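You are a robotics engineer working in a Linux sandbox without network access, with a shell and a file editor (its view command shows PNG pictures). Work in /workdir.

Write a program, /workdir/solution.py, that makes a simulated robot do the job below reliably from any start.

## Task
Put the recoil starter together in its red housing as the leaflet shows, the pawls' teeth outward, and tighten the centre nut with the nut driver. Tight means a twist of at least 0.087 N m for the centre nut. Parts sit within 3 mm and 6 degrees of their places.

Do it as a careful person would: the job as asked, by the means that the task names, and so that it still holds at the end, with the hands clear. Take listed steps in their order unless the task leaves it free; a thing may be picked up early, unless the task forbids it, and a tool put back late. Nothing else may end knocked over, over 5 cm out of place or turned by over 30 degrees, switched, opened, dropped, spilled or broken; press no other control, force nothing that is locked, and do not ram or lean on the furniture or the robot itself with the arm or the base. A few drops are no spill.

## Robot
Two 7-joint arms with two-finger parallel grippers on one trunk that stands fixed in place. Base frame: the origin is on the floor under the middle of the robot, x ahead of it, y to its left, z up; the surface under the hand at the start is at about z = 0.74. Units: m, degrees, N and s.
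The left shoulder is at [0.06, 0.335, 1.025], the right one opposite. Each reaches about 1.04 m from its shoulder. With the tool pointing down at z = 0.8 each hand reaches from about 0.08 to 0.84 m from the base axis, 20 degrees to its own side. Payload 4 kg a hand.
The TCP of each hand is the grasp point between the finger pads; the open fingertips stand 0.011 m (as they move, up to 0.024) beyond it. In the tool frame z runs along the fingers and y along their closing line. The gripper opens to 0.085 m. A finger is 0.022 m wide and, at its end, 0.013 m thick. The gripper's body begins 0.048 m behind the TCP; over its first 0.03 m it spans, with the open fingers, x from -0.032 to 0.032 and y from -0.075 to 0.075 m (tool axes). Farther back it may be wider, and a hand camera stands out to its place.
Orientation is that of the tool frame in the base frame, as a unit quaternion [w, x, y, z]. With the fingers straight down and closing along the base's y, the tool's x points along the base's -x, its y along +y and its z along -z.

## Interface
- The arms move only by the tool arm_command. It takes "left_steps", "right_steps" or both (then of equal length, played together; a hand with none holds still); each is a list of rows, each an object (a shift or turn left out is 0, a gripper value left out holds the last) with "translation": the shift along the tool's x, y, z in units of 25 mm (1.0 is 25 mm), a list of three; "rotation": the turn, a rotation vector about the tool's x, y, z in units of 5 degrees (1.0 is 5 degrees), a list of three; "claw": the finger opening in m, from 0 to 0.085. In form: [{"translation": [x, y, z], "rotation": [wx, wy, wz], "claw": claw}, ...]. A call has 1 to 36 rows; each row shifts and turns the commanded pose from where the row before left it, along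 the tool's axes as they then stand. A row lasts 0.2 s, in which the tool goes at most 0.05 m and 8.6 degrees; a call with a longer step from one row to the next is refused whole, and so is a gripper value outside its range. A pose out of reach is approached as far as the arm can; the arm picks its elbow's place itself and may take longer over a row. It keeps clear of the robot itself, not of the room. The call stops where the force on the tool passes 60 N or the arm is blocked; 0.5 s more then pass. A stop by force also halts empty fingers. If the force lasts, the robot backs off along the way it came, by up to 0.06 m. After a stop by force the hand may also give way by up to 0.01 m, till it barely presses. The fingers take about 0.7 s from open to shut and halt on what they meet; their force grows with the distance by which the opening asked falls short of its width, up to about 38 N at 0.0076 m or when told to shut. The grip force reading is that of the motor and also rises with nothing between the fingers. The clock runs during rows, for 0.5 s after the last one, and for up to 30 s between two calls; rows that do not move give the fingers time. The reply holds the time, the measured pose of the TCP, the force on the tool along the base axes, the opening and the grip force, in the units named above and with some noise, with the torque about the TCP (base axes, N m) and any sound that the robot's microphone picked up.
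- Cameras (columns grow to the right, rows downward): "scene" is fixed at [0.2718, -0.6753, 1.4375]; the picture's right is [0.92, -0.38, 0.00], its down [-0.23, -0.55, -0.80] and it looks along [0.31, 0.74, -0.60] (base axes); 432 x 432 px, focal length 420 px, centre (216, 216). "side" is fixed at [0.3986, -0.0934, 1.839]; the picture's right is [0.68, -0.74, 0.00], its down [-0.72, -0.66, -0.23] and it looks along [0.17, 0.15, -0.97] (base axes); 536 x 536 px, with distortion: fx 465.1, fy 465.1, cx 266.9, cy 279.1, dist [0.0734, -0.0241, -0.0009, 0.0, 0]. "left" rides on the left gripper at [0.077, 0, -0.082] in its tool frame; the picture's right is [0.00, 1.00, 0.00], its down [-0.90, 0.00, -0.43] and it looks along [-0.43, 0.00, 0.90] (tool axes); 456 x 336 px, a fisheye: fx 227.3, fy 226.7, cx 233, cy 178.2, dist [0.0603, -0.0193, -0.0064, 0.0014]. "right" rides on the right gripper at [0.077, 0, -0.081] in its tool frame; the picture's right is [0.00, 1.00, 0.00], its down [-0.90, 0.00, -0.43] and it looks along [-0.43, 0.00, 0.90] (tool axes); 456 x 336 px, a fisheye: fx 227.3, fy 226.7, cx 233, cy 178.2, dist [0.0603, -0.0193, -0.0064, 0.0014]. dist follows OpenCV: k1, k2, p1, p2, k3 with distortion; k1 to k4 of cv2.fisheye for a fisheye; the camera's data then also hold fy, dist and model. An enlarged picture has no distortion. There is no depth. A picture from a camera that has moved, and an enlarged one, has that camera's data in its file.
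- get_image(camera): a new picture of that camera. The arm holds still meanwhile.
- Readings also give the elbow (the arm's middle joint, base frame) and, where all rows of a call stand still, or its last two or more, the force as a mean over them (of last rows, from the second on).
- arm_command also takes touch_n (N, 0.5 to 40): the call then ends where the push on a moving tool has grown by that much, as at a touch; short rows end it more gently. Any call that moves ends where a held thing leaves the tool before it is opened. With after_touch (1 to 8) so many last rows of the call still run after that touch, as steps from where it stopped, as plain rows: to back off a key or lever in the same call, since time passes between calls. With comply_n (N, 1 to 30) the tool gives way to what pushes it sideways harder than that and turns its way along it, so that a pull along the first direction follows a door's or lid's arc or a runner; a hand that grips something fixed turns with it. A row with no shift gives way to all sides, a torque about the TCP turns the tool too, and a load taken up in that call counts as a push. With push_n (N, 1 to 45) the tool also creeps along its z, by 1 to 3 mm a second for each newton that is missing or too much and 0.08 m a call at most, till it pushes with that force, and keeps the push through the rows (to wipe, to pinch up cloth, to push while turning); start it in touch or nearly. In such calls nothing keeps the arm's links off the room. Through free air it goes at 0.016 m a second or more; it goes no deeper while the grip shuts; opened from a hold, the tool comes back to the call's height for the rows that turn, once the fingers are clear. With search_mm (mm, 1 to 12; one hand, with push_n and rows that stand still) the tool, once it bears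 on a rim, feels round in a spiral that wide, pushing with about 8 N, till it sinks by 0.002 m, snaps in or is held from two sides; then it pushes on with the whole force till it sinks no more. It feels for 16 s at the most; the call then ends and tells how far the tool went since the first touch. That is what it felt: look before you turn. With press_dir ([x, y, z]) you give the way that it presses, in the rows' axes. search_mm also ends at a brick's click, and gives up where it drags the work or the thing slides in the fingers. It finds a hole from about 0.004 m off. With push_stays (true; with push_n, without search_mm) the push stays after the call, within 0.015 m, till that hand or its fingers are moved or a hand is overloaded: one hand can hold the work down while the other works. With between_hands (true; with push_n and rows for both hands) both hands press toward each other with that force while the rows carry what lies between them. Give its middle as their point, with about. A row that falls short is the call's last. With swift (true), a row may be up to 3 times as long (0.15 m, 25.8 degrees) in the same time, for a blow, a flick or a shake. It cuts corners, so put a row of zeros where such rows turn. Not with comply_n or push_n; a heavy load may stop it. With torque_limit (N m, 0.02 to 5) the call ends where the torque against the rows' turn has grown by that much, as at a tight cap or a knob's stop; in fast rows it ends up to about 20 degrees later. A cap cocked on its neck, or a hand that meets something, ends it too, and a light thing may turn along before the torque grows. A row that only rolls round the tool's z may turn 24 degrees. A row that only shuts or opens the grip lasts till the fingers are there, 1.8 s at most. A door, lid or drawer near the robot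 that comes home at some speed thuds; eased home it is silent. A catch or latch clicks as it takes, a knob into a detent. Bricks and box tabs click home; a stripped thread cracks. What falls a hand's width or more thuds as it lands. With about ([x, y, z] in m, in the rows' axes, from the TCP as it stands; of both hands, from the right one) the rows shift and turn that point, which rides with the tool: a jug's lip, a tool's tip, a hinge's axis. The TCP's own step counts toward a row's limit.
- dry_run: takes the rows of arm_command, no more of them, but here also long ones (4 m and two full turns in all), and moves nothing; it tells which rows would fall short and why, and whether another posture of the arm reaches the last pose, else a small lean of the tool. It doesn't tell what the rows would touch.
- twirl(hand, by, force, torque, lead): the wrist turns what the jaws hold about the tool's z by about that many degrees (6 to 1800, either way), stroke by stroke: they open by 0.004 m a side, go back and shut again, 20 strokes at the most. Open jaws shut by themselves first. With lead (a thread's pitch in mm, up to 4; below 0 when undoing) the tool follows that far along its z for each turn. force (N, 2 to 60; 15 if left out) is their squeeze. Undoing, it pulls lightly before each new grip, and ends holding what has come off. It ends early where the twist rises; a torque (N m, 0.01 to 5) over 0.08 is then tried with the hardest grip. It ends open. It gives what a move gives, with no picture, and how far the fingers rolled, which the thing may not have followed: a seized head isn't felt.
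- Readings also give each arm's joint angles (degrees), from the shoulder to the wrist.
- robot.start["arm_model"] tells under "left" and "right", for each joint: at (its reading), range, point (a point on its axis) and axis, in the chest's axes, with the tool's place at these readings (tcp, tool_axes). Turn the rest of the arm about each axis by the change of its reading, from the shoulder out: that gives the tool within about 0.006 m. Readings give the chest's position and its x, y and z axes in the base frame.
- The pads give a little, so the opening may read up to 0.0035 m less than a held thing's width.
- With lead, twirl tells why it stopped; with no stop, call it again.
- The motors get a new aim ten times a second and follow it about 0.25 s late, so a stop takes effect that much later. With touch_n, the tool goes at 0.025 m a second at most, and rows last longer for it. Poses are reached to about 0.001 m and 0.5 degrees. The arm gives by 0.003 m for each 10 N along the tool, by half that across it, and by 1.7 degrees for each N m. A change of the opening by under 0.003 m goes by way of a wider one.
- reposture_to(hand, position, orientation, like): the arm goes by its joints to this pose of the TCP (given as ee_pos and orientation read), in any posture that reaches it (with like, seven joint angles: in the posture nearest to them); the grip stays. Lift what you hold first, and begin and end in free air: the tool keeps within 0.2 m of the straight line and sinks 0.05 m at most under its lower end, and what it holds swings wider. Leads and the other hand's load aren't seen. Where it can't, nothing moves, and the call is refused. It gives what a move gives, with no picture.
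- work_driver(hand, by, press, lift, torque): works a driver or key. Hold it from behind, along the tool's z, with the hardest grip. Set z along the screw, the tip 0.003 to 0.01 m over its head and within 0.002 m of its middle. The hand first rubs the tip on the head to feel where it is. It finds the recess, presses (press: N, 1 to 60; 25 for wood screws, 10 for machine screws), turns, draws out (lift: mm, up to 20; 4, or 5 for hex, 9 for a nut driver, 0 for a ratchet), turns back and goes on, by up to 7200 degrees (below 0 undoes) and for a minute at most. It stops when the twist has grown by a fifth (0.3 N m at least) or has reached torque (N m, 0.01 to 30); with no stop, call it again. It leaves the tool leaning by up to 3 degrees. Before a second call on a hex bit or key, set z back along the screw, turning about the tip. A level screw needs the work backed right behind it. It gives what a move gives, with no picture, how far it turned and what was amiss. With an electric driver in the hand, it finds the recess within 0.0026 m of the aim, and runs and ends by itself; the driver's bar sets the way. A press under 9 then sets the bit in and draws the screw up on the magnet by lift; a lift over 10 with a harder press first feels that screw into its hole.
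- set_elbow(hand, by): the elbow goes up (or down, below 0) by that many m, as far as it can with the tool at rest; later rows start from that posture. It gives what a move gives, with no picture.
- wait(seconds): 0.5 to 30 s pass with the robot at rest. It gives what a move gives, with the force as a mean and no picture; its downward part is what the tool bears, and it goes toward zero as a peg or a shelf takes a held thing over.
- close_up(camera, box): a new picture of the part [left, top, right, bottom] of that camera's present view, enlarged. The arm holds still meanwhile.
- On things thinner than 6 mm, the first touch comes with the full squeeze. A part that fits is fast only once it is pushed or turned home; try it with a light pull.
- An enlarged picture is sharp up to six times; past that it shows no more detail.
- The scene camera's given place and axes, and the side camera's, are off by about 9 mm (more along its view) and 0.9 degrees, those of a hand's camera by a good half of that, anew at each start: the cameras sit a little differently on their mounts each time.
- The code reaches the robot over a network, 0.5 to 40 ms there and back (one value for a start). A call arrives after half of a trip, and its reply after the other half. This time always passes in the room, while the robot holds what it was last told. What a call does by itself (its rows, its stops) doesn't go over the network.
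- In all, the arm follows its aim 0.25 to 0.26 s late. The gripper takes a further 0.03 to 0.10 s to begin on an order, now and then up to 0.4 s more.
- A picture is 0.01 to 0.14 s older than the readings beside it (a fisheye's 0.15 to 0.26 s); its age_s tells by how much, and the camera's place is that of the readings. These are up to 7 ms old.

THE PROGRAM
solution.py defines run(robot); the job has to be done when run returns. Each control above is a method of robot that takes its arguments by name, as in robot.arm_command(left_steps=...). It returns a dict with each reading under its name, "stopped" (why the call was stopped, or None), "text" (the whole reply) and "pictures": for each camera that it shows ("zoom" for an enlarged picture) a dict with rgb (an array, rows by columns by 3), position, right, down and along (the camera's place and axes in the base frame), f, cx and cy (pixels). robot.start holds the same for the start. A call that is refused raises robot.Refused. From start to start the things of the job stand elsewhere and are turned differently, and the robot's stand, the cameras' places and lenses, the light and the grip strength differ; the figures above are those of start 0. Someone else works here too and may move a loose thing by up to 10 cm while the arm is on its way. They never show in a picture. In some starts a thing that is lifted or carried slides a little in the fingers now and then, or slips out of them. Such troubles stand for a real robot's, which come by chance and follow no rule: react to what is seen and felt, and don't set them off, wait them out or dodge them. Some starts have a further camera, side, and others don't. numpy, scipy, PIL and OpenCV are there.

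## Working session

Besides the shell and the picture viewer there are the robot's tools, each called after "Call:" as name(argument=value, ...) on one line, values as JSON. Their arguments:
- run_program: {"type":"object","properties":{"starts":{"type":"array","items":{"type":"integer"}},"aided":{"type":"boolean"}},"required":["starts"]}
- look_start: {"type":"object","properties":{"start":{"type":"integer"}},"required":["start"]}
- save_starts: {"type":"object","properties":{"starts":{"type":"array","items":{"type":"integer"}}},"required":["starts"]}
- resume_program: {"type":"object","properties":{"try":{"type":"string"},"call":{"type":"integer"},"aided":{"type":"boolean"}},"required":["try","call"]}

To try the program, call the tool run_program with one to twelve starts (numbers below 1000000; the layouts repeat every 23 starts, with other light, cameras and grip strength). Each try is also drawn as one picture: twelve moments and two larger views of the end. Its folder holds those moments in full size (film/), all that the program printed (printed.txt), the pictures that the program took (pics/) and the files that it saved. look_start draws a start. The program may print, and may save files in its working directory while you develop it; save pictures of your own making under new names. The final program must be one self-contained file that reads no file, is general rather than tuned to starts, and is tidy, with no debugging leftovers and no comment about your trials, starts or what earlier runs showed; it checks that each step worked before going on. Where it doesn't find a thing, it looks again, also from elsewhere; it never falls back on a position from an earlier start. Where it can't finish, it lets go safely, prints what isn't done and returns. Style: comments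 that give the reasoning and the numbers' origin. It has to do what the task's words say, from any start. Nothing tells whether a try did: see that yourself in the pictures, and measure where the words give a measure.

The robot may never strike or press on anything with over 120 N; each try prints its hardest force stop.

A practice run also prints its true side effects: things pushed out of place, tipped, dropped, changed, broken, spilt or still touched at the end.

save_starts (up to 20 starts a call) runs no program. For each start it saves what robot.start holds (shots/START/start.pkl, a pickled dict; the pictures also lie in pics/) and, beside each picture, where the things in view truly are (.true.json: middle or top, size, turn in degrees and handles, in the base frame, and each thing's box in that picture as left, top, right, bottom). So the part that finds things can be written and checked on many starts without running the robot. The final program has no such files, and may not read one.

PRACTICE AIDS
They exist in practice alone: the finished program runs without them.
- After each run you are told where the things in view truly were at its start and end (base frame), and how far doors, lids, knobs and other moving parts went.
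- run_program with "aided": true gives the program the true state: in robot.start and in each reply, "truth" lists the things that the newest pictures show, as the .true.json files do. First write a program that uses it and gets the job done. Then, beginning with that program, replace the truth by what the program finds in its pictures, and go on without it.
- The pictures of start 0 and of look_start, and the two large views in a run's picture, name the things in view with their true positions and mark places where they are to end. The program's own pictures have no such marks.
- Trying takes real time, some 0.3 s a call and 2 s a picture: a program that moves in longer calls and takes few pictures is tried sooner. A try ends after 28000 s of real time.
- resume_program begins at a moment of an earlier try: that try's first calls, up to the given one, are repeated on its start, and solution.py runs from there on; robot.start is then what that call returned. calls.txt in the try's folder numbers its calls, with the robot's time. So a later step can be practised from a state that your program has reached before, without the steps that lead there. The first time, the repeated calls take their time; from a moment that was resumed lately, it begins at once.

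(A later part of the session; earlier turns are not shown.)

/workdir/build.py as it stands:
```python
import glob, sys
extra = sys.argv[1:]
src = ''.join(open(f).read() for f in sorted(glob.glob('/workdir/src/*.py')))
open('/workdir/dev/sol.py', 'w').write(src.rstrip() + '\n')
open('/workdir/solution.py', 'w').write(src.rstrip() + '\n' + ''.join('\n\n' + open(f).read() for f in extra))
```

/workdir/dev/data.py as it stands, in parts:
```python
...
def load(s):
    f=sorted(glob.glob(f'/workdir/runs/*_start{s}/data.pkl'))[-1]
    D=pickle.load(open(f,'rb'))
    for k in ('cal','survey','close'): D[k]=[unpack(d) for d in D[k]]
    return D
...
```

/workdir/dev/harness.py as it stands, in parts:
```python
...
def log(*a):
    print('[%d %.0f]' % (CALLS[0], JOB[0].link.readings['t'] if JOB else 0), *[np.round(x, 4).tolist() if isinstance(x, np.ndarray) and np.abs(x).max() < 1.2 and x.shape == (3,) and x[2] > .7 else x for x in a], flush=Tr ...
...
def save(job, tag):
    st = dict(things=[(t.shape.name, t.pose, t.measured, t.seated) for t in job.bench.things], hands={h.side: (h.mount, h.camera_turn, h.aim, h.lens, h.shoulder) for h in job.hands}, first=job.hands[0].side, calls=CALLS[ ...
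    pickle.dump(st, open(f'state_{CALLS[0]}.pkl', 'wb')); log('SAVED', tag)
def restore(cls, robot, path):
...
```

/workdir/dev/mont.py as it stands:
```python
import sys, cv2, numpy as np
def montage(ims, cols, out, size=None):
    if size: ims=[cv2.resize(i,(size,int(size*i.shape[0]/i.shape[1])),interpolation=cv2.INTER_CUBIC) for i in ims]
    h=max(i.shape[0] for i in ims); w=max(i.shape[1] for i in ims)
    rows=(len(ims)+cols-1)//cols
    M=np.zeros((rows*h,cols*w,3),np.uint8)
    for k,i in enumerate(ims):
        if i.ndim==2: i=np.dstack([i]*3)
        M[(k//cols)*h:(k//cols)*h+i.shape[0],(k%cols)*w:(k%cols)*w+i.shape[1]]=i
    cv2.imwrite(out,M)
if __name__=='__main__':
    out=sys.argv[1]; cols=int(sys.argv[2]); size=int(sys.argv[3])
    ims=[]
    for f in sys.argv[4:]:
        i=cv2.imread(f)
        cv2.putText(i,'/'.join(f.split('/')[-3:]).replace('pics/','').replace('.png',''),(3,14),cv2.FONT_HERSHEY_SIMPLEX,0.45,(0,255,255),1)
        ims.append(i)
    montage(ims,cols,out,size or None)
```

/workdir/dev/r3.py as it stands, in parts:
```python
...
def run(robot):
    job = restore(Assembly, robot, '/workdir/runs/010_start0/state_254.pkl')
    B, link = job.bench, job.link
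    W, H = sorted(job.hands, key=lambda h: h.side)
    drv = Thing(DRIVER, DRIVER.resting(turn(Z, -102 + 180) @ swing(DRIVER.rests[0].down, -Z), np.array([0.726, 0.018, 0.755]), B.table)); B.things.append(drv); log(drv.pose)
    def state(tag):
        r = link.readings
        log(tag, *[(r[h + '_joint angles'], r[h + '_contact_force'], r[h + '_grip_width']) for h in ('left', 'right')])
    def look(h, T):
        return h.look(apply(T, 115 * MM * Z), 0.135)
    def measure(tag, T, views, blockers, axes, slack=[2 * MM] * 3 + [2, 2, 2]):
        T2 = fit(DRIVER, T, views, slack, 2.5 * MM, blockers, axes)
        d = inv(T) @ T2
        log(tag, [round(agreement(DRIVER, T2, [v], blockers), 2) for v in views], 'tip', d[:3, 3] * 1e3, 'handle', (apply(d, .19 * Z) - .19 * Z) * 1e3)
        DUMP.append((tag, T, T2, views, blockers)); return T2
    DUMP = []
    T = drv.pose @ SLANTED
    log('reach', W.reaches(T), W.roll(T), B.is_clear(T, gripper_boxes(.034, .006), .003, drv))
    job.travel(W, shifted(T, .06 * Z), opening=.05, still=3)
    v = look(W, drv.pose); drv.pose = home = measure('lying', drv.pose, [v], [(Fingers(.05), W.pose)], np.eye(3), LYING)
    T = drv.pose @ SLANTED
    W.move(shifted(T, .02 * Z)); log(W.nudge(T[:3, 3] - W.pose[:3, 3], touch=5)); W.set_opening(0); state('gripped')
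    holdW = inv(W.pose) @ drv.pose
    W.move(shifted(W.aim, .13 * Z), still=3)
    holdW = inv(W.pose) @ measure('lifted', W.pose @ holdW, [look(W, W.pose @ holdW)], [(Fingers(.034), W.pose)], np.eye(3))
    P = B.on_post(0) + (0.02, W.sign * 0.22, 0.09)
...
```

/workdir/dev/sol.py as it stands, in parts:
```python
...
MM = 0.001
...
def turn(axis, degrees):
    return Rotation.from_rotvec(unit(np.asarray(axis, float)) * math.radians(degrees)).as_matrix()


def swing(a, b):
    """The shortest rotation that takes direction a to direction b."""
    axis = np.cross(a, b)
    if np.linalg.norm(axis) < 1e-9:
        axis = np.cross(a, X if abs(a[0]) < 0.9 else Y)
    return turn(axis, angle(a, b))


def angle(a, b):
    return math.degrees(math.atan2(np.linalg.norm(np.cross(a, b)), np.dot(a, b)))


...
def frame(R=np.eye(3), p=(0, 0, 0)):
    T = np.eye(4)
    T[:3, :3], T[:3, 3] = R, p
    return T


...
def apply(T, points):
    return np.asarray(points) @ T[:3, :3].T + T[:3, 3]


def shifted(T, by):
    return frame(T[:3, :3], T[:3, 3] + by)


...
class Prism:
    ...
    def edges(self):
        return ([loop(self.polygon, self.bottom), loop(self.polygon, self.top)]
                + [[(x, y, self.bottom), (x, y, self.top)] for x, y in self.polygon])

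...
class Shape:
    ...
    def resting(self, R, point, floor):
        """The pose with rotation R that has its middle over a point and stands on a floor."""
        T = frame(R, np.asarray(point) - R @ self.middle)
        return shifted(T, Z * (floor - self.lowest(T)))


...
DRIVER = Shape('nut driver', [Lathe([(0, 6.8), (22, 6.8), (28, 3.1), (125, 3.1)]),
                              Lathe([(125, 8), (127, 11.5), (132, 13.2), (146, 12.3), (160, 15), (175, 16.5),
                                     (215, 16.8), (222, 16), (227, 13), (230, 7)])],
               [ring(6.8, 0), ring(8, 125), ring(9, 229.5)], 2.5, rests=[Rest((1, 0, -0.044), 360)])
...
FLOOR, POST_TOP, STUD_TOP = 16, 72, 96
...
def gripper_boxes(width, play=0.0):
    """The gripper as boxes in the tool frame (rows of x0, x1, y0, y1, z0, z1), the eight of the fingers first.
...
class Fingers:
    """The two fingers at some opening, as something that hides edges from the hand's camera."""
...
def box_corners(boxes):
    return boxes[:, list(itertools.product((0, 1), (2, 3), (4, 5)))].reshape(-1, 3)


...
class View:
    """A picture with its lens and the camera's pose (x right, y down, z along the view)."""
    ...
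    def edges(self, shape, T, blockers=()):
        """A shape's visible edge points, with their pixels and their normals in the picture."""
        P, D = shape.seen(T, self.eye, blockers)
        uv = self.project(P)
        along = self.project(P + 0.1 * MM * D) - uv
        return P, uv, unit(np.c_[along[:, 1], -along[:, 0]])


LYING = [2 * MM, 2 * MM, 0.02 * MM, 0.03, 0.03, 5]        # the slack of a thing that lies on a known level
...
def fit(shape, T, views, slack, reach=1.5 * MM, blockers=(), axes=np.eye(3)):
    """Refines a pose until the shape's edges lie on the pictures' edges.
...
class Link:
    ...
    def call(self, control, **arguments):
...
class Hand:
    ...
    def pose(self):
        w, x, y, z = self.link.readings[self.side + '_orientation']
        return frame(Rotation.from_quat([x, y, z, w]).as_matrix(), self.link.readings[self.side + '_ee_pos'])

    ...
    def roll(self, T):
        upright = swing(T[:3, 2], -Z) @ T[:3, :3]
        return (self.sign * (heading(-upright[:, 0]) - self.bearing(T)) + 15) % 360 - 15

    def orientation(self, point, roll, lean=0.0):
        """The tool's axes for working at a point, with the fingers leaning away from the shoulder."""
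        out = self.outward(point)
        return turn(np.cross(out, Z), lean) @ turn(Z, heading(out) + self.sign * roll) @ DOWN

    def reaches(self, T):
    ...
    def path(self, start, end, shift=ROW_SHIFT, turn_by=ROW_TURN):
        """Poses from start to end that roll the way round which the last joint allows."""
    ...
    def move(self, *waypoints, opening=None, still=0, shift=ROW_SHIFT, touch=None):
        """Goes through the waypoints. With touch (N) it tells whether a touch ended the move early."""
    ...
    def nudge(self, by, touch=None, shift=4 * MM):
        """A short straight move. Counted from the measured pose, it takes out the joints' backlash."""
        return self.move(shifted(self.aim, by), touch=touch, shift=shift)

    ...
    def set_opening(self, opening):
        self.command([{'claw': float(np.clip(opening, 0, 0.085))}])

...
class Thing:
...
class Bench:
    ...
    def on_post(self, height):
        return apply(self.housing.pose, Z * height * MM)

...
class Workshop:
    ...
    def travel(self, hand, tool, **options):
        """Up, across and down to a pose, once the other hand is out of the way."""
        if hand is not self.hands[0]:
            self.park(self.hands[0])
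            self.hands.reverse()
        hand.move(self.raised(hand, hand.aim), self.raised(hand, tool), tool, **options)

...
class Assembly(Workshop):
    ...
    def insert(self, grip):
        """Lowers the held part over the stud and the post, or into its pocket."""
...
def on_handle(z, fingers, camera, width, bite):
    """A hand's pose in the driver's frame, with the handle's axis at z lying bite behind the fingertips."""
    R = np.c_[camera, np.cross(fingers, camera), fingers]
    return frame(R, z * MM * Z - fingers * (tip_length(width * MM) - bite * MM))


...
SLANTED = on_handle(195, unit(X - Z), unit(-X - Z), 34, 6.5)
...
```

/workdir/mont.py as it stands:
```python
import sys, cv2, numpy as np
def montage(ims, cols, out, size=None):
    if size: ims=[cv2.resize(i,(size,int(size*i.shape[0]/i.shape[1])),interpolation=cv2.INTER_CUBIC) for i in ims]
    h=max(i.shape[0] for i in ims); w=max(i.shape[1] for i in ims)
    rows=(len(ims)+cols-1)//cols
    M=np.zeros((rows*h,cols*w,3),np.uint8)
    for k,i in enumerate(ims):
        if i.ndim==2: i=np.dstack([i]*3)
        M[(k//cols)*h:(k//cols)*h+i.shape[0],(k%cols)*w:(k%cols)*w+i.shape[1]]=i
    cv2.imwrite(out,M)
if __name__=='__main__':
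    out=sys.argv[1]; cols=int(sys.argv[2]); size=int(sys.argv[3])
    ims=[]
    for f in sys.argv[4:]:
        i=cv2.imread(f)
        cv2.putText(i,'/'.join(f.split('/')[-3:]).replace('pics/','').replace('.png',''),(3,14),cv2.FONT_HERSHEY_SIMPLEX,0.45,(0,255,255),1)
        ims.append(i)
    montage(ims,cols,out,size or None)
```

View /workdir/runs/012_start0/film.png

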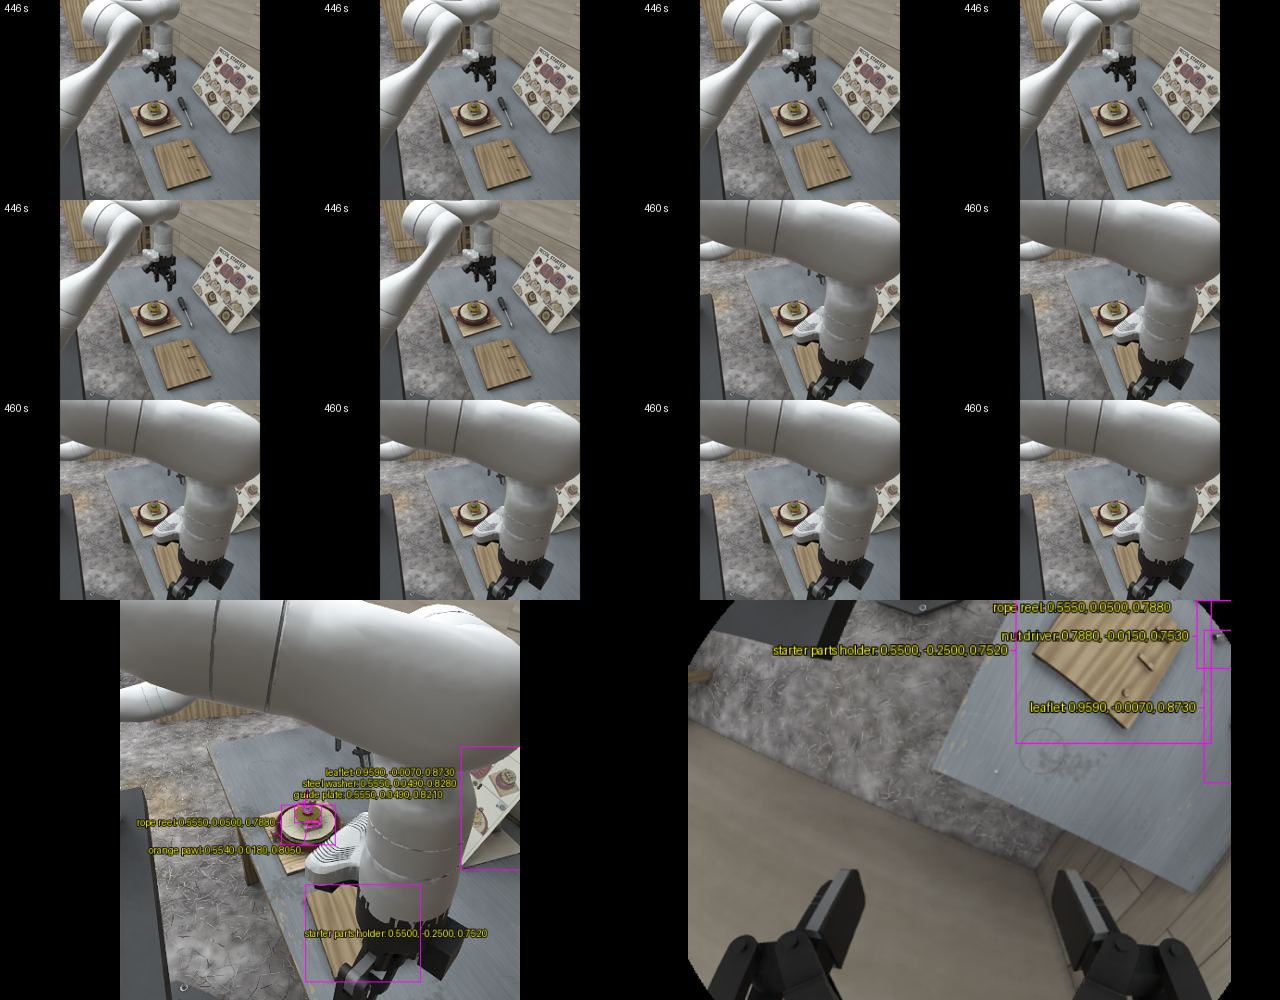

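```bash
cd /workdir && ls runs/012_start0 runs/012_start0/film runs/012_start0/pics; tail -12 runs/012_start0/calls.txt | cut -c1-250
```

```text
runs/012_start0:
calls.txt
film
film.png
pics
printed.txt
solution.py

runs/012_start0/film:
00_446s.png
01_446s.png
02_446s.png
03_446s.png
04_446s.png
05_446s.png
06_460s.png
07_460s.png
08_460s.png
09_460s.png
10_460s.png
11_460s.png

runs/012_start0/pics:
295_zoom.json
295_zoom.png
298_zoom.json
298_zoom.png
250 431.8 s arm_command
251 439.4 s arm_command
252 439.4 s close_up
253 441.4 s arm_command
254 446.1 s close_up
255 449.4 s arm_command
256 454.0 s arm_command
257 454.0 s close_up
258 455.0 s arm_command
259 456.7 s arm_command
260 457.9 s arm_command
261 460.1 s arm_command
```

```bash
cd /workdir && python3 dev/mont.py v/a.png 2 640 runs/012_start0/pics/298_zoom.png runs/012_start0/pics/295_zoom.png; cat runs/012_start0/pics/298_zoom.json | cut -c1-600
```

```text
{"position": [0.7443, 0.107, 0.9388], "right": [-0.9784, 0.207, -0.0002], "down": [0.1982, 0.9369, -0.288], "along": [-0.0593, -0.2818, -0.9576], "f": 283.4, "cx": 219.9, "cy": 304.9, "age_s": 0.178}
```

View /workdir/v/a.png

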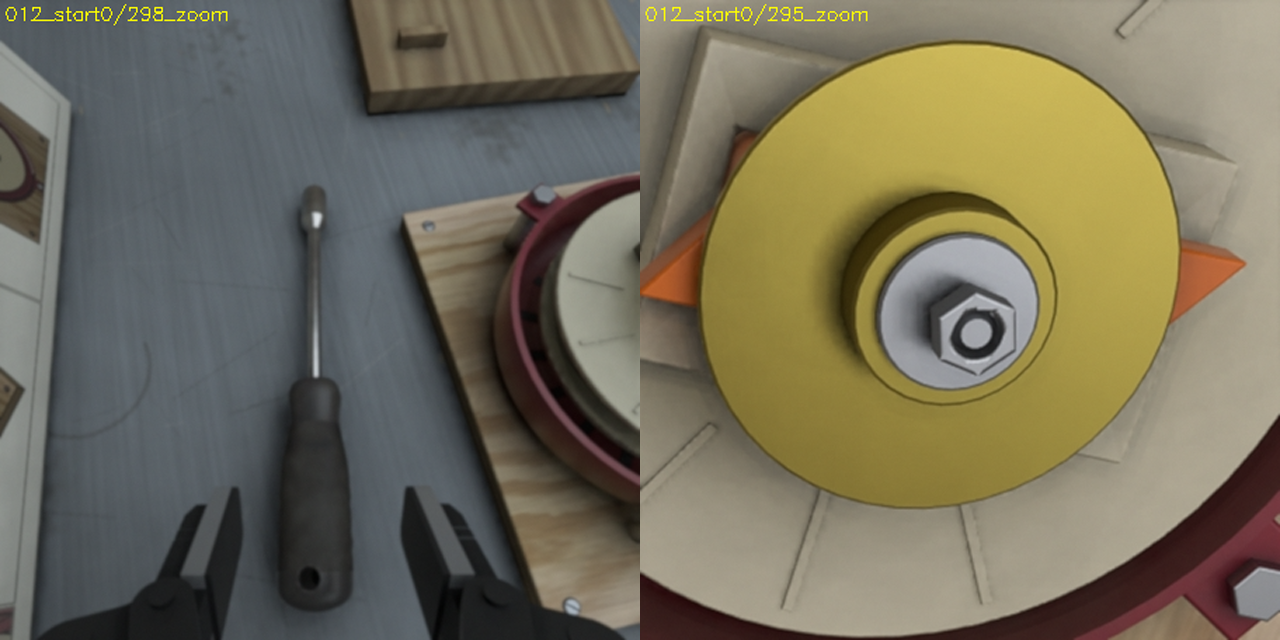

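```bash
cd /workdir && cat >> dev/harness.py <<'E'
def tail(r):
    return ' | '.join(l for l in r['text'].split('\n') if not l.startswith(('left_', 'right_', 'chest', 't:', 'truth')))[:700]
def true(r, name):
    return [(t['centre'], t['yaw'], t.get('tilt'), t['foot_top_z']) for t in r.get('truth', []) if name in t['name']]
E
cat > dev/r4.py <<'E'
def run(robot):
    job = restore(Assembly, robot, '/workdir/runs/010_start0/state_254.pkl')
    B, link = job.bench, job.link
    W, H = sorted(job.hands, key=lambda h: h.side)
    drv = Thing(DRIVER, DRIVER.resting(turn(Z, -102 + 180) @ swing(DRIVER.rests[0].down, -Z), np.array([0.726, 0.018, 0.755]), B.table)); B.things.append(drv)
    def state(tag, r=None):
        r = r or link.call('wait', seconds=2)
        log(tag, {k[5:]: v for k, v in r.items() if k.startswith('left_') and k[5:] not in ('elbow', 'orientation', 'joint angles')})
    def look(h, T):
        return h.look(apply(T, 115 * MM * Z), 0.135)
    for z, slant, lean, bite in ((180, 0, 8, 10), (190, 30, 8, 7)):
        G = on_handle(z, turn(Z, lean) @ turn(Y, slant) @ X, turn(Z, lean) @ turn(Y, slant) @ -Z, 34, bite)
        T = drv.pose @ G
        log('reach', W.reaches(T), W.roll(T), T[:3, 2], apply(T, box_corners(gripper_boxes(.034, .003)))[:, 2].min() - B.table)
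        job.travel(W, shifted(T, .06 * Z), opening=.046, still=3)
        v = look(W, drv.pose); drv.pose = fit(DRIVER, drv.pose, [v], LYING, 3 * MM, [(Fingers(.046), W.pose)])
        T = drv.pose @ G
        W.move(shifted(T, .02 * Z)); log(W.nudge(T[:3, 3] - W.pose[:3, 3], touch=5)); state('open'); W.set_opening(0); state('gripped')
        for dz in (.005, .01, .02):
            W.nudge(dz * Z); state('up')
            r = link.call('get_image', camera='left'); log(true(r, 'driver'))
        W.nudge(-.034 * Z, touch=3); W.set_opening(.046); W.nudge(.06 * Z, shift=.02)
E
python3 build.py dev/harness.py dev/r4.py
```

```text
(no output)
```

Call:
resume_program(try="010_start0", call=254, aided=true)

```text
start 0: the program crashed; ended at 453 s after 2 calls; force stops 0; side effects: none; picture: runs/013_start0/film.png
truly, at the start (base frame, m): spring cassette middle [0.786, 0.215, 0.746], turned -82.0 degrees; blue thrust washer middle [0.606, -0.195, 0.766], turned -96.0 degrees; rope reel middle [0.55, 0.326, 0.755], turned 129.0 degrees; orange pawl middle [0.548, -0.09, 0.747], turned -138.0 degrees; orange pawl middle [0.467, -0.045, 0.759], turned 25.0 degrees; friction spring middle [0.722, -0.149, 0.746], turned -138.0 degrees; guide plate middle [0.745, -0.275, 0.746], turned -115.0 degrees; steel washer middle [0.599, -0.255, 0.765], turned -96.0 degrees; starter parts holder middle [0.55, -0.25, 0.752], turned -96.0 degrees
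truly, at the end (base frame, m): rope reel middle [0.555, 0.05, 0.788], turned 90.0 degrees; orange pawl middle [0.554, 0.018, 0.805], turned -90.0 degrees; orange pawl middle [0.555, 0.083, 0.805], turned 90.0 degrees; guide plate middle [0.555, 0.049, 0.821], turned -90.0 degrees; steel washer middle [0.555, 0.049, 0.828], turned -54.0 degrees; centre nut middle [0.555, 0.05, 0.835], turned -70.0 degrees; nut driver middle [0.726, 0.018, 0.755], turned -102.0 degrees; leaflet middle [0.959, -0.007, 0.873], turned -95.0 degrees; starter parts holder middle [0.55, -0.25, 0.752], turned -96.0 degrees
[254 446] reach False 99.19234635264516 [-0.13  0.07 -0.99] 0.002415271582248524
Traceback (most recent call last):
  File "solution.py", line 1589, in run
    job.travel(W, shifted(T, .06 * Z), opening=.046, still=3)
    ~~~~~~~~~~^^^^^^^^^^^^^^^^^^^^^^^^^^^^^^^^^^^^^^^^^^^^^^^
  File "solution.py", line 1207, in travel
    hand.move(self.raised(hand, hand.aim), self.raised(hand, tool), tool, **options)
    ~~~~~~~~~^^^^^^^^^^^^^^^^^^^^^^^^^^^^^^^^^^^^^^^^^^^^^^^^^^^^^^^^^^^^^^^^^^^^^^^
  File "solution.py", line 763, in move
    raise Trouble(f'the {self.side} hand fell short')
<run_path>.Trouble: the left hand fell short
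```

```bash
cd /workdir && sed -i 's/((180, 0, 8, 10), (190, 30, 8, 7))/((180, 0, -8, 10), (190, 30, -8, 7))/' dev/r4.py && python3 build.py dev/harness.py dev/r4.py
```

```text
(no output)
```

Call:
resume_program(try="010_start0", call=254, aided=true)

```text
start 0: the program ran to its end; ended at 507 s after 39 calls; force stops 0; side effects: none; picture: runs/014_start0/film.png
truly, at the start (base frame, m): spring cassette middle [0.786, 0.215, 0.746], turned -82.0 degrees; blue thrust washer middle [0.606, -0.195, 0.766], turned -96.0 degrees; rope reel middle [0.55, 0.326, 0.755], turned 129.0 degrees; orange pawl middle [0.548, -0.09, 0.747], turned -138.0 degrees; orange pawl middle [0.467, -0.045, 0.759], turned 25.0 degrees; friction spring middle [0.722, -0.149, 0.746], turned -138.0 degrees; guide plate middle [0.745, -0.275, 0.746], turned -115.0 degrees; steel washer middle [0.599, -0.255, 0.765], turned -96.0 degrees; starter parts holder middle [0.55, -0.25, 0.752], turned -96.0 degrees
truly, at the end (base frame, m): rope reel middle [0.555, 0.05, 0.788], turned 90.0 degrees; orange pawl middle [0.554, 0.018, 0.805], turned -90.0 degrees; orange pawl middle [0.555, 0.083, 0.805], turned 90.0 degrees; guide plate middle [0.555, 0.049, 0.821], turned -90.0 degrees; steel washer middle [0.555, 0.049, 0.828], turned -54.0 degrees; nut driver middle [0.729, 0.018, 0.755], turned -102.0 degrees; leaflet middle [0.959, -0.007, 0.873], turned -95.0 degrees; starter parts holder middle [0.55, -0.25, 0.752], turned -96.0 degrees
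00.02079811009821 [ 0.15  0.01 -0.99] 0.002415271582248524
[259 456] False
[260 459] open {'ee_pos': [0.7379, 0.0819, 0.7662], 'contact_force': [-0.9, 0.6, 1.3], 'mean force': [-0.06, 0.06, 0.26], 'moment': [-0.03, 0.0, 0.0], 'grip_width': 0.0463, 'finger_force': 0.4}
[262 463] gripped {'ee_pos': [0.7385, 0.0817, 0.767], 'contact_force': [1.1, 0.8, 0.6], 'mean force': [0.72, 0.79, 0.79], 'moment': [-0.03, -0.03, 0.0], 'grip_width': 0.0341, 'finger_force': 37.2}
[264 466] up {'ee_pos': [0.738, 0.0815, 0.7704], 'contact_force': [-1.2, 0.0, -1.2], 'mean force': [0.11, 0.08, -1.11], 'moment': [0.1, 0.01, 0.0], 'grip_width': 0.0341, 'finger_force': 37.5}
[265 466] [([0.727, 0.018, 0.758], -102.0, 0, [0.743, 0.774])]
[267 470] up {'ee_pos': [0.7379, 0.082, 0.7814], 'contact_force': [0.2, 0.2, -0.7], 'mean force': [0.0, 0.18, -1.02], 'moment': [0.07, -0.01, 0.0], 'grip_width': 0.0341, 'finger_force': 37.9}
[268 470] [([0.726, 0.018, 0.77], -102.0, 0, [0.754, 0.785])]
[270 474] up {'ee_pos': [0.7379, 0.0823, 0.8008], 'contact_force': [0.3, 0.4, -2.2], 'mean force': [0.06, -0.03, -1.07], 'moment': [0.04, -0.02, 0.02], 'grip_width': 0.0341, 'finger_force': 38.1}
[271 474] [([0.726, 0.019, 0.789], -102.0, 0, [0.774, 0.804])]
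[274 479] reach True 83.07572940072883 [ 0.02 -0.48 -0.88] 0.002055264890719055
[278 485] False
[279 487] open {'ee_pos': [0.7431, 0.0983, 0.77], 'contact_force': [-0.1, 0.4, 0.4], 'mean force': [0.09, -0.03, 0.01], 'moment': [0.03, 0.05, 0.0], 'grip_width': 0.046, 'finger_force': 0.0}
[281 491] gripped {'ee_pos': [0.7432, 0.0983, 0.7702], 'contact_force': [-0.5, -0.3, 0.2], 'mean force': [0.15, 0.2, 0.01], 'moment': [-0.03, 0.01, 0.03], 'grip_width': 0.0343, 'finger_force': 38.4}
[283 494] up {'ee_pos': [0.7438, 0.0983, 0.7746], 'contact_force': [0.8, 0.2, -0.9], 'mean force': [-0.08, -0.03, -1.17], 'moment': [0.11, 0.0, -0.01], 'grip_width': 0.0343, 'finger_force': 38.1}
[284 494] [([0.728, 0.018, 0.759], -102.0, 0, [0.743, 0.775])]
[286 498] up {'ee_pos': [0.7435, 0.0992, 0.7847], 'contact_force': [-0.9, 1.5, -1.8], 'mean force': [-0.04, 0.01, -0.96], 'moment': [0.12, 0.03, -0.01], 'grip_width': 0.0343, 'finger_force': 38.2}
[287 498] [([0.728, 0.019, 0.769], -102.0, 0, [0.754, 0.785])]
[289 502] up {'ee_pos': [0.7438, 0.0981, 0.8048], 'contact_force': [-0.3, 0.1, -0.1], 'mean force': [0.02, -0.15, -1.17], 'moment': [0.07, -0.02, -0.03], 'grip_width': 0.0343, 'finger_force': 37.6}
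[290 502] [([0.728, 0.018, 0.789], -102.0, 0, [0.773, 0.805])]
```

```bash
cd /workdir && python3 - <<'E'
s=open('dev/r4.py').read()
s=s.replace("((180, 0, -8, 10), (190, 30, -8, 7))","((180, 0, -8, 10), (190, 30, -8, 7), (190, 45, -5, 6.5), (195, 45, 0, 6.5))")
s=s.replace("""        for dz in (.005, .01, .02):
            W.nudge(dz * Z); state('up')
""","""        for dz in (.12,):
            W.nudge(dz * Z, shift=.04); state('up')
""").replace("W.nudge(-.034 * Z, touch=3)","W.nudge(-.11 * Z, shift=.02); W.nudge(-.009 * Z, touch=3)").replace("state('open'); ","").replace("; state('gripped')","")
open('dev/r4.py','w').write(s)
E
python3 build.py dev/harness.py dev/r4.py
```

```text
(no output)
```

Call:
resume_program(try="010_start0", call=254, aided=true)

```text
start 0: the program crashed; ended at 506 s after 41 calls; force stops 0; side effects: none; picture: runs/015_start0/film.png
truly, at the start (base frame, m): spring cassette middle [0.786, 0.215, 0.746], turned -82.0 degrees; blue thrust washer middle [0.606, -0.195, 0.766], turned -96.0 degrees; rope reel middle [0.55, 0.326, 0.755], turned 129.0 degrees; orange pawl middle [0.548, -0.09, 0.747], turned -138.0 degrees; orange pawl middle [0.467, -0.045, 0.759], turned 25.0 degrees; friction spring middle [0.722, -0.149, 0.746], turned -138.0 degrees; guide plate middle [0.745, -0.275, 0.746], turned -115.0 degrees; steel washer middle [0.599, -0.255, 0.765], turned -96.0 degrees; starter parts holder middle [0.55, -0.25, 0.752], turned -96.0 degrees
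truly, at the end (base frame, m): rope reel middle [0.555, 0.05, 0.788], turned 90.0 degrees; orange pawl middle [0.554, 0.018, 0.805], turned -90.0 degrees; orange pawl middle [0.555, 0.083, 0.805], turned 90.0 degrees; guide plate middle [0.555, 0.049, 0.821], turned -90.0 degrees; steel washer middle [0.555, 0.049, 0.828], turned -54.0 degrees; centre nut middle [0.555, 0.05, 0.835], turned -70.0 degrees; nut driver middle [0.728, 0.017, 0.755], turned -103.0 degrees; leaflet middle [0.959, -0.007, 0.873], turned -95.0 degrees; starter parts holder middle [0.55, -0.25, 0.752], turned -96.0 degrees
[254 446] reach True 100.02079811009821 [ 0.15  0.01 -0.99] 0.002415271582248524
[259 456] False
[262 462] up {'ee_pos': [0.7404, 0.0824, 0.887], 'contact_force': [-0.5, -0.1, -0.5], 'mean force': [-0.04, -0.03, -1.09], 'moment': [0.06, 0.03, 0.01], 'grip_width': 0.0343, 'finger_force': 38.1}
[263 462] [([0.728, 0.018, 0.872], -103.0, 2, [0.856, 0.888])]
[267 467] reach True 83.08664037926566 [ 0.02 -0.48 -0.88] 0.002055388625435084
[271 472] False
[274 477] up {'ee_pos': [0.7431, 0.102, 0.8899], 'contact_force': [0.9, 0.9, -0.7], 'mean force': [0.01, -0.08, -1.06], 'moment': [0.12, -0.03, 0.0], 'grip_width': 0.0344, 'finger_force': 38.4}
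[275 477] [([0.727, 0.02, 0.874], -103.0, 0, [0.858, 0.889])]
[279 482] reach True 77.42308258832729 [-0.08 -0.67 -0.73] 0.002480372548848031
[283 488] False
[286 494] up {'ee_pos': [0.7464, 0.1017, 0.8877], 'contact_force': [0.9, -1.1, -1.7], 'mean force': [-0.05, -0.14, -1.05], 'moment': [0.11, -0.05, 0.03], 'grip_width': 0.0341, 'finger_force': 37.1}
[287 494] [([0.728, 0.017, 0.873], -103.0, 1, [0.857, 0.889])]
[291 499] reach False 78.9981931284968 [-0.15 -0.66 -0.74] 0.005046651021316406
Traceback (most recent call last):
  File "solution.py", line 1592, in run
    W.move(shifted(T, .02 * Z)); log(W.nudge(T[:3, 3] - W.pose[:3, 3], touch=5)); W.set_opening(0)
                                     ~~~~~~~^^^^^^^^^^^^^^^^^^^^^^^^^^^^^^^^^^^
  File "solution.py", line 770, in nudge
    return self.move(shifted(self.aim, by), touch=touch, shift=shift)
           ~~~~~~~~~^^^^^^^^^^^^^^^^^^^^^^^^^^^^^^^^^^^^^^^^^^^^^^^^^
  File "solution.py", line 763, in move
    raise Trouble(f'the {self.side} hand fell short')
<run_path>.Trouble: the left hand fell short
```

```bash
cd /workdir && python3 - <<'E'
s=open('dev/r3.py').read()
s=s[s.index('def run'):]
s=s.replace("    T = drv.pose @ SLANTED\n    log('reach'","    SLANTED = on_handle(192, turn(Z, -6) @ turn(Y, 40) @ X, turn(Z, -6) @ turn(Y, 40) @ -Z, 34, 7.5)\n    T = drv.pose @ SLANTED\n    log(apply(T, box_corners(gripper_boxes(.034, .003)))[:, 2].min() - B.table)\n    log('reach'")
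s=s.replace("B.things.append(drv); log(drv.pose)","B.things.append(drv)")
open('dev/r3.py','w').write(s)
E
python3 build.py dev/harness.py dev/r3.py
```

```text
(no output)
```

Call:
resume_program(try="010_start0", call=254, aided=true)

```text
start 0: the program ran to its end; ended at 496 s after 33 calls; force stops 0; side effects: rs driver is still touched; picture: runs/016_start0/film.png
truly, at the start (base frame, m): spring cassette middle [0.786, 0.215, 0.746], turned -82.0 degrees; blue thrust washer middle [0.606, -0.195, 0.766], turned -96.0 degrees; rope reel middle [0.55, 0.326, 0.755], turned 129.0 degrees; orange pawl middle [0.548, -0.09, 0.747], turned -138.0 degrees; orange pawl middle [0.467, -0.045, 0.759], turned 25.0 degrees; friction spring middle [0.722, -0.149, 0.746], turned -138.0 degrees; guide plate middle [0.745, -0.275, 0.746], turned -115.0 degrees; steel washer middle [0.599, -0.255, 0.765], turned -96.0 degrees; starter parts holder middle [0.55, -0.25, 0.752], turned -96.0 degrees
truly, at the end (base frame, m): rope reel middle [0.555, 0.05, 0.788], turned 90.0 degrees; orange pawl middle [0.554, 0.018, 0.805], turned -90.0 degrees; orange pawl middle [0.555, 0.083, 0.805], turned 90.0 degrees; guide plate middle [0.555, 0.049, 0.821], turned -90.0 degrees; steel washer middle [0.555, 0.049, 0.828], turned -54.0 degrees; nut driver middle [0.574, 0.275, 0.943], turned 109.0 degrees; starter parts holder middle [0.55, -0.25, 0.752], turned -96.0 degrees
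[254 446] 0.0016962314425690295
[254 446] reach True 79.22069081236526 True
[257 454] lying [0.7] tip [0.08 0.07 1.72] handle [ 0.08 -1.27  1.72]
[259 456] False
[260 458] gripped ([4.4, 75.7, 5.8, 35.6, -45.2, 75.7, 116.2], [-0.7, 0.5, 0.9], 0.0343) ([-36.6, 14.2, -14.5, 90.4, 3.6, 76.1, 137.4], [-0.4, -0.4, -0.8], 0.085)
[262 460] lifted [0.83] tip [ 1.06  0.38 -0.92] handle [ 6.4  -2.17 -1.01]
[262 460] reach [True, True, True] 245.39292902396727 118.90542454970546
[264 468] upright ([-6.0, 44.7, 28.8, 67.9, -59.3, 107.5, -49.8], [-0.6, 0.6, -1.7], 0.0343) ([-36.6, 14.2, -14.5, 90.4, 3.6, 76.1, 137.4], [0.3, 0.3, 0.0], 0.085)
[265 468] can True
[266 473] helper near ([-6.0, 44.6, 28.8, 67.9, -59.2, 107.4, -49.9], [0.4, -0.1, -0.5], 0.0343) ([-7.3, 73.1, -49.3, 84.1, -73.9, 44.7, 147.1], [0.6, 0.6, 0.2], 0.0606)
[268 473] upright [0.57, 0.73] tip [-0.16  0.52  0.07] handle [-1.32  0.58  0.07]
[270 477] False
[270 477] helper on ([-6.0, 44.6, 28.8, 67.9, -59.2, 107.4, -49.8], [0.0, -0.5, -1.3], 0.0343) ([5.7, 76.2, -51.2, 73.1, -77.4, 38.1, 146.2], [0.0, 0.1, -0.7], 0.0606)
[271 478] helper shut ([-6.0, 44.7, 28.8, 67.8, -59.2, 107.5, -49.9], [-0.8, 0.0, -1.3], 0.0343) ([5.7, 76.2, -51.2, 73.1, -77.4, 38.1, 146.2], [0.0, -0.2, 0.7], 0.0272)
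[273 479] W open ([-6.0, 44.7, 28.8, 67.8, -59.2, 107.5, -49.9], [0.4, -0.7, -0.1], 0.05) ([5.7, 76.2, -51.2, 73.1, -77.4, 38.0, 146.2], [0.3, -0.5, -1.1], 0.0272)
[274 482] W above ([21.2, 30.0, 29.5, 57.7, -14.5, 95.2, -86.2], [0.0, 0.4, 0.7], 0.05) ([5.7, 76.2, -51.2, 73.1, -77.4, 38.1, 146.2], [1.1, 0.3, -0.2], 0.0272)
[275 482] in helper [0.39] tip [ 0.3  -0.16  1.57] handle [-0.53 -0.36  1.57]
[278 487] False False
[279 488] W shut ([22.4, 30.4, 28.7, 71.0, -14.6, 81.5, -84.7], [0.9, 0.8, 0.8], 0.0337) ([5.8, 76.2, -51.2, 73.1, -77.3, 38.1, 146.3], [-2.7, 0.0, 0.9], 0.0272)
[282 491] helper off ([22.4, 30.5, 28.7, 71.0, -14.7, 81.6, -84.7], [-0.3, 0.5, 0.3], 0.0337) ([-7.3, 73.2, -50.0, 84.2, -73.7, 43.8, 147.1], [-0.2, 0.1, 0.4], 0.0601)
[284 491] behind [0.55, 0.73] tip [-0.2  -0.66 -1.13] handle [-1.41 -0.28 -1.14]
[284 491] hold [ -0.43  -1.8  200.97] [ 0.01  0.01 -1.  ]
[287 496] SAVED driver
```

```bash
cd /workdir && cat > dev/dd.py <<'E'
import sys,pickle; sys.path.insert(0,'/workdir/dev')
from sol import *
D=pickle.load(open(sys.argv[1],'rb')); ims=[]
for tag,T,T2,views,bl in D:
    for d in views:
        v=View.__new__(View); v.__dict__=d
        B=[]
        for boxes,p in bl:
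            f=Fingers(.03); f.boxes=boxes; B.append((f,p))
        im=np.ascontiguousarray(v.rgb[...,::-1])
        for P,c in ((T,(0,0,255)),(T2,(0,255,0))):
            for u in v.edges(DRIVER,P,B)[1]: cv2.circle(im,tuple(np.round(u).astype(int).tolist()),0,c,-1)
        cv2.putText(im,tag,(5,15),0,.5,(0,255,255)); ims.append(cv2.resize(im,(456,456)))
while len(ims)%3: ims.append(0*ims[0])
cv2.imwrite('/workdir/v/a.png',np.vstack([np.hstack(ims[i:i+3]) for i in range(0,len(ims),3)]))
E
python3 dev/dd.py runs/016_start0/dump.pkl
```

```text
(no output)
```

View /workdir/v/a.png

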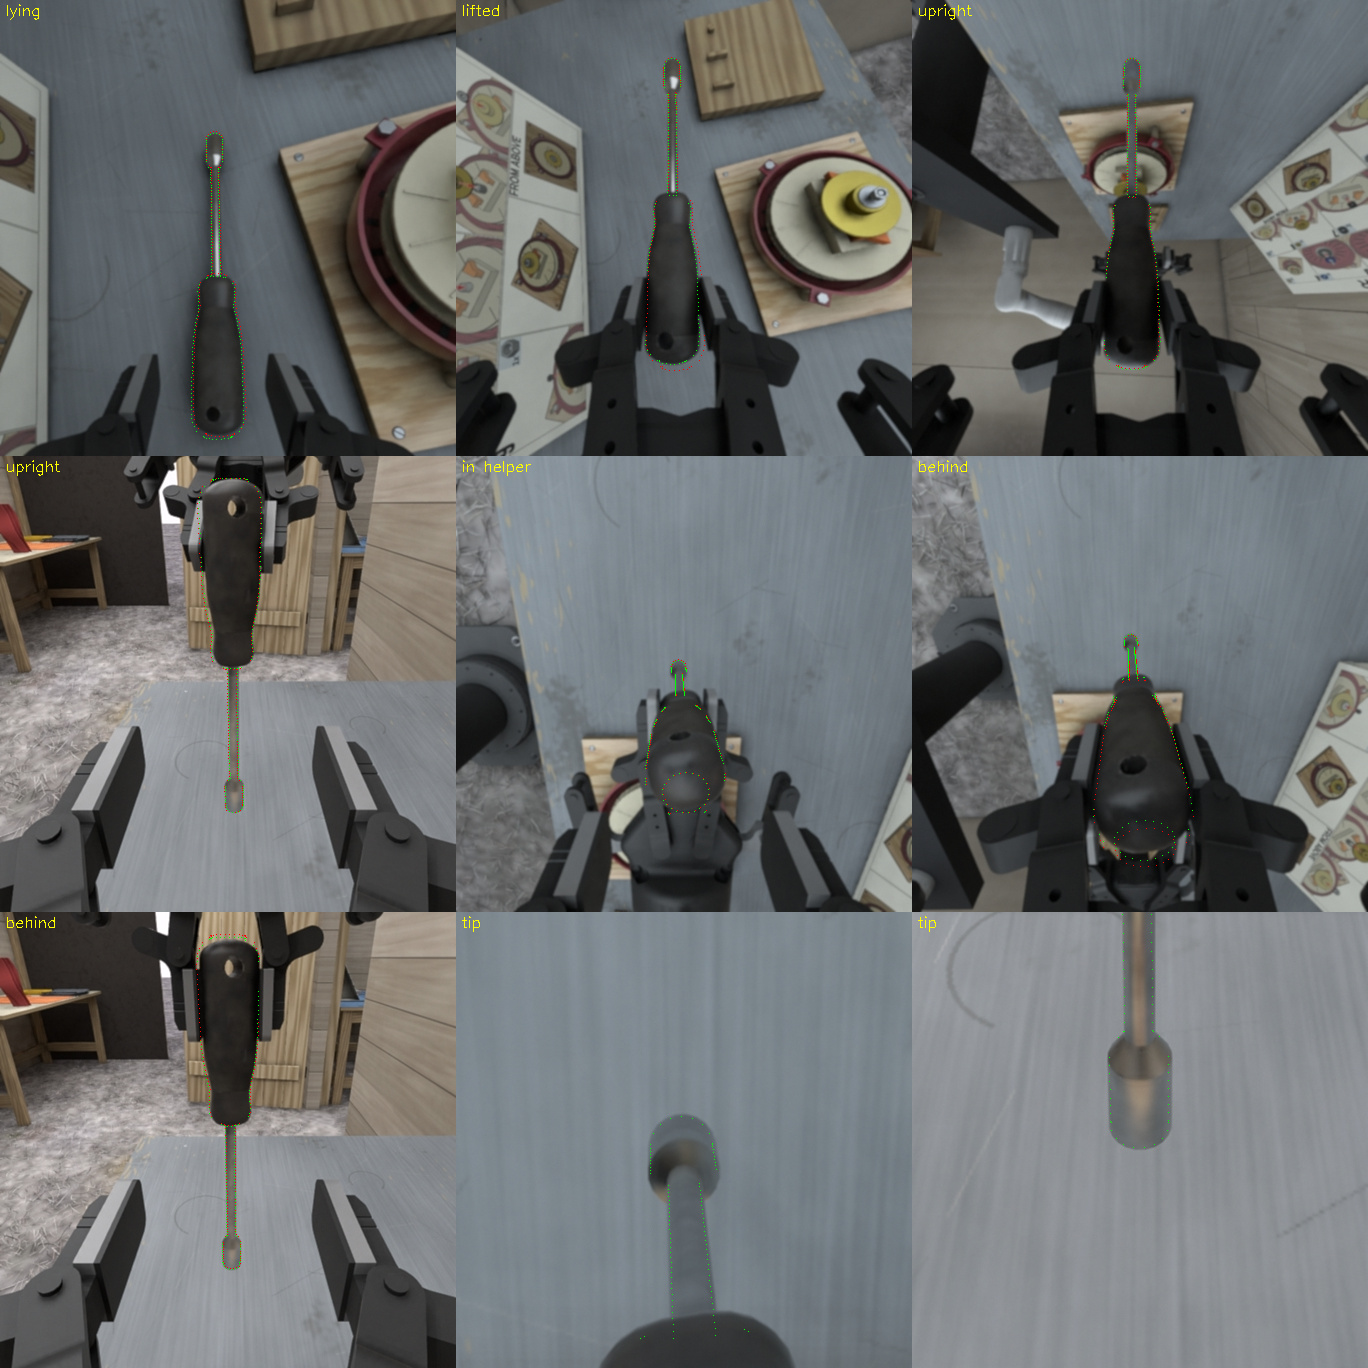

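```bash
cd /workdir
cat > dev/r5.py <<'E'
def run(robot):
    job = restore(Assembly, robot, '/workdir/runs/016_start0/state_287.pkl')
    B, link = job.bench, job.link
    W, H = sorted(job.hands, key=lambda h: h.side)
    holdW, home = pickle.load(open('/workdir/runs/016_start0/hold.pkl', 'rb'))
    tip = B.on_post(STUD_TOP + 7)
    R = W.orientation(tip, 170)
    R = swing(R @ holdW[:3, 2], Z) @ R
    T = frame(R, tip - R @ holdW[:3, 3])
    log(W.reaches(T), W.reaches(shifted(T, .02 * Z)))
    W.move(shifted(W.aim, .03 * Z), shifted(T, .02 * Z)); W.nudge(T[:3, 3] - W.pose[:3, 3])
    def state(tag, r):
        D = W.pose @ holdW
        log(tag, tail(r), (D[:3, 3] - B.on_post(STUD_TOP)) * 1e3, angle(D[:3, 2], Z), W.roll(W.pose), r['left_contact_force'], r['left_moment'], W.opening)
    state('before', link.call('wait', seconds=.5))
    for k, tq in enumerate((.15, .15)):
        r = link.call('work_driver', hand='left', by=1800, press=10, lift=9, torque=tq); state('work', r)
        log(true(link.call('get_image', camera='scene'), 'centre nut'))
    W.aim = W.pose; W.nudge(.03 * Z); log(true(link.call('get_image', camera='scene'), 'centre nut'))
    save(job, 'worked')
E
python3 build.py dev/harness.py dev/r5.py
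```

```text
(no output)
```

Call:
resume_program(try="016_start0", call=287, aided=true)

```text
start 0: the program ran to its end; ended at 617 s after 9 calls; force stops 0; side effects: rs driver is still touched; picture: runs/017_start0/film.png
truly, at the start (base frame, m): spring cassette middle [0.786, 0.215, 0.746], turned -82.0 degrees; blue thrust washer middle [0.606, -0.195, 0.766], turned -96.0 degrees; rope reel middle [0.55, 0.326, 0.755], turned 129.0 degrees; orange pawl middle [0.548, -0.09, 0.747], turned -138.0 degrees; orange pawl middle [0.467, -0.045, 0.759], turned 25.0 degrees; friction spring middle [0.722, -0.149, 0.746], turned -138.0 degrees; guide plate middle [0.745, -0.275, 0.746], turned -115.0 degrees; steel washer middle [0.599, -0.255, 0.765], turned -96.0 degrees; starter parts holder middle [0.55, -0.25, 0.752], turned -96.0 degrees
truly, at the end (base frame, m): rope reel middle [0.555, 0.05, 0.788], turned 90.0 degrees; orange pawl middle [0.554, 0.018, 0.805], turned -90.0 degrees; orange pawl middle [0.555, 0.083, 0.805], turned 90.0 degrees; guide plate middle [0.555, 0.049, 0.821], turned -90.0 degrees; steel washer middle [0.555, 0.049, 0.828], turned -54.0 degrees; nut driver middle [0.547, 0.048, 0.991], turned -123.0 degrees; starter parts holder middle [0.55, -0.25, 0.752], turned -96.0 degrees
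[287 497] True True
[290 504] before  [0.7  0.39 6.89] 0.022461202568386046 169.85126819471307 [-0.2, -0.2, -0.8] [-0.02, 0.04, -0.01] 0.0333
[291 563] work turned: 221.0 [-5.12 -3.76 10.99] 1.706960193730468 16.01535003603917 [-0.1, -0.3, -1.7] [0.0, -0.02, -0.01] 0.0322
[292 563] [([0.555, 0.05, 0.834], -61.0, 0, [0.831, 0.836])]
[293 615] work turned: 908.0 [-6.96 -7.3  10.8 ] 2.512038078746541 27.78470131768924 [0.3, 0.1, -1.2] [0.01, -0.01, 0.02] 0.0322
[294 615] [([0.555, 0.05, 0.833], 177.0, 0, [0.831, 0.836])]
[296 617] [([0.555, 0.05, 0.833], 177.0, 0, [0.831, 0.836])]
[296 617] SAVED worked
```

```bash
cd /workdir && python3 dev/mont.py v/a.png 3 432 runs/017_start0/pics/*scene.png; ls runs/017_start0/pics; tail -12 runs/017_start0/calls.txt
```

```text
337_scene.json
337_scene.png
340_scene.json
340_scene.png
342_scene.json
342_scene.png
285 492.1 s close_up
286 492.2 s close_up
287 496.9 s arm_command
288 501.1 s arm_command
289 502.6 s arm_command
290 503.6 s wait
291 562.9 s work_driver
292 562.9 s get_image
293 614.7 s work_driver
294 614.7 s get_image
295 616.9 s arm_command
296 616.9 s get_image
```

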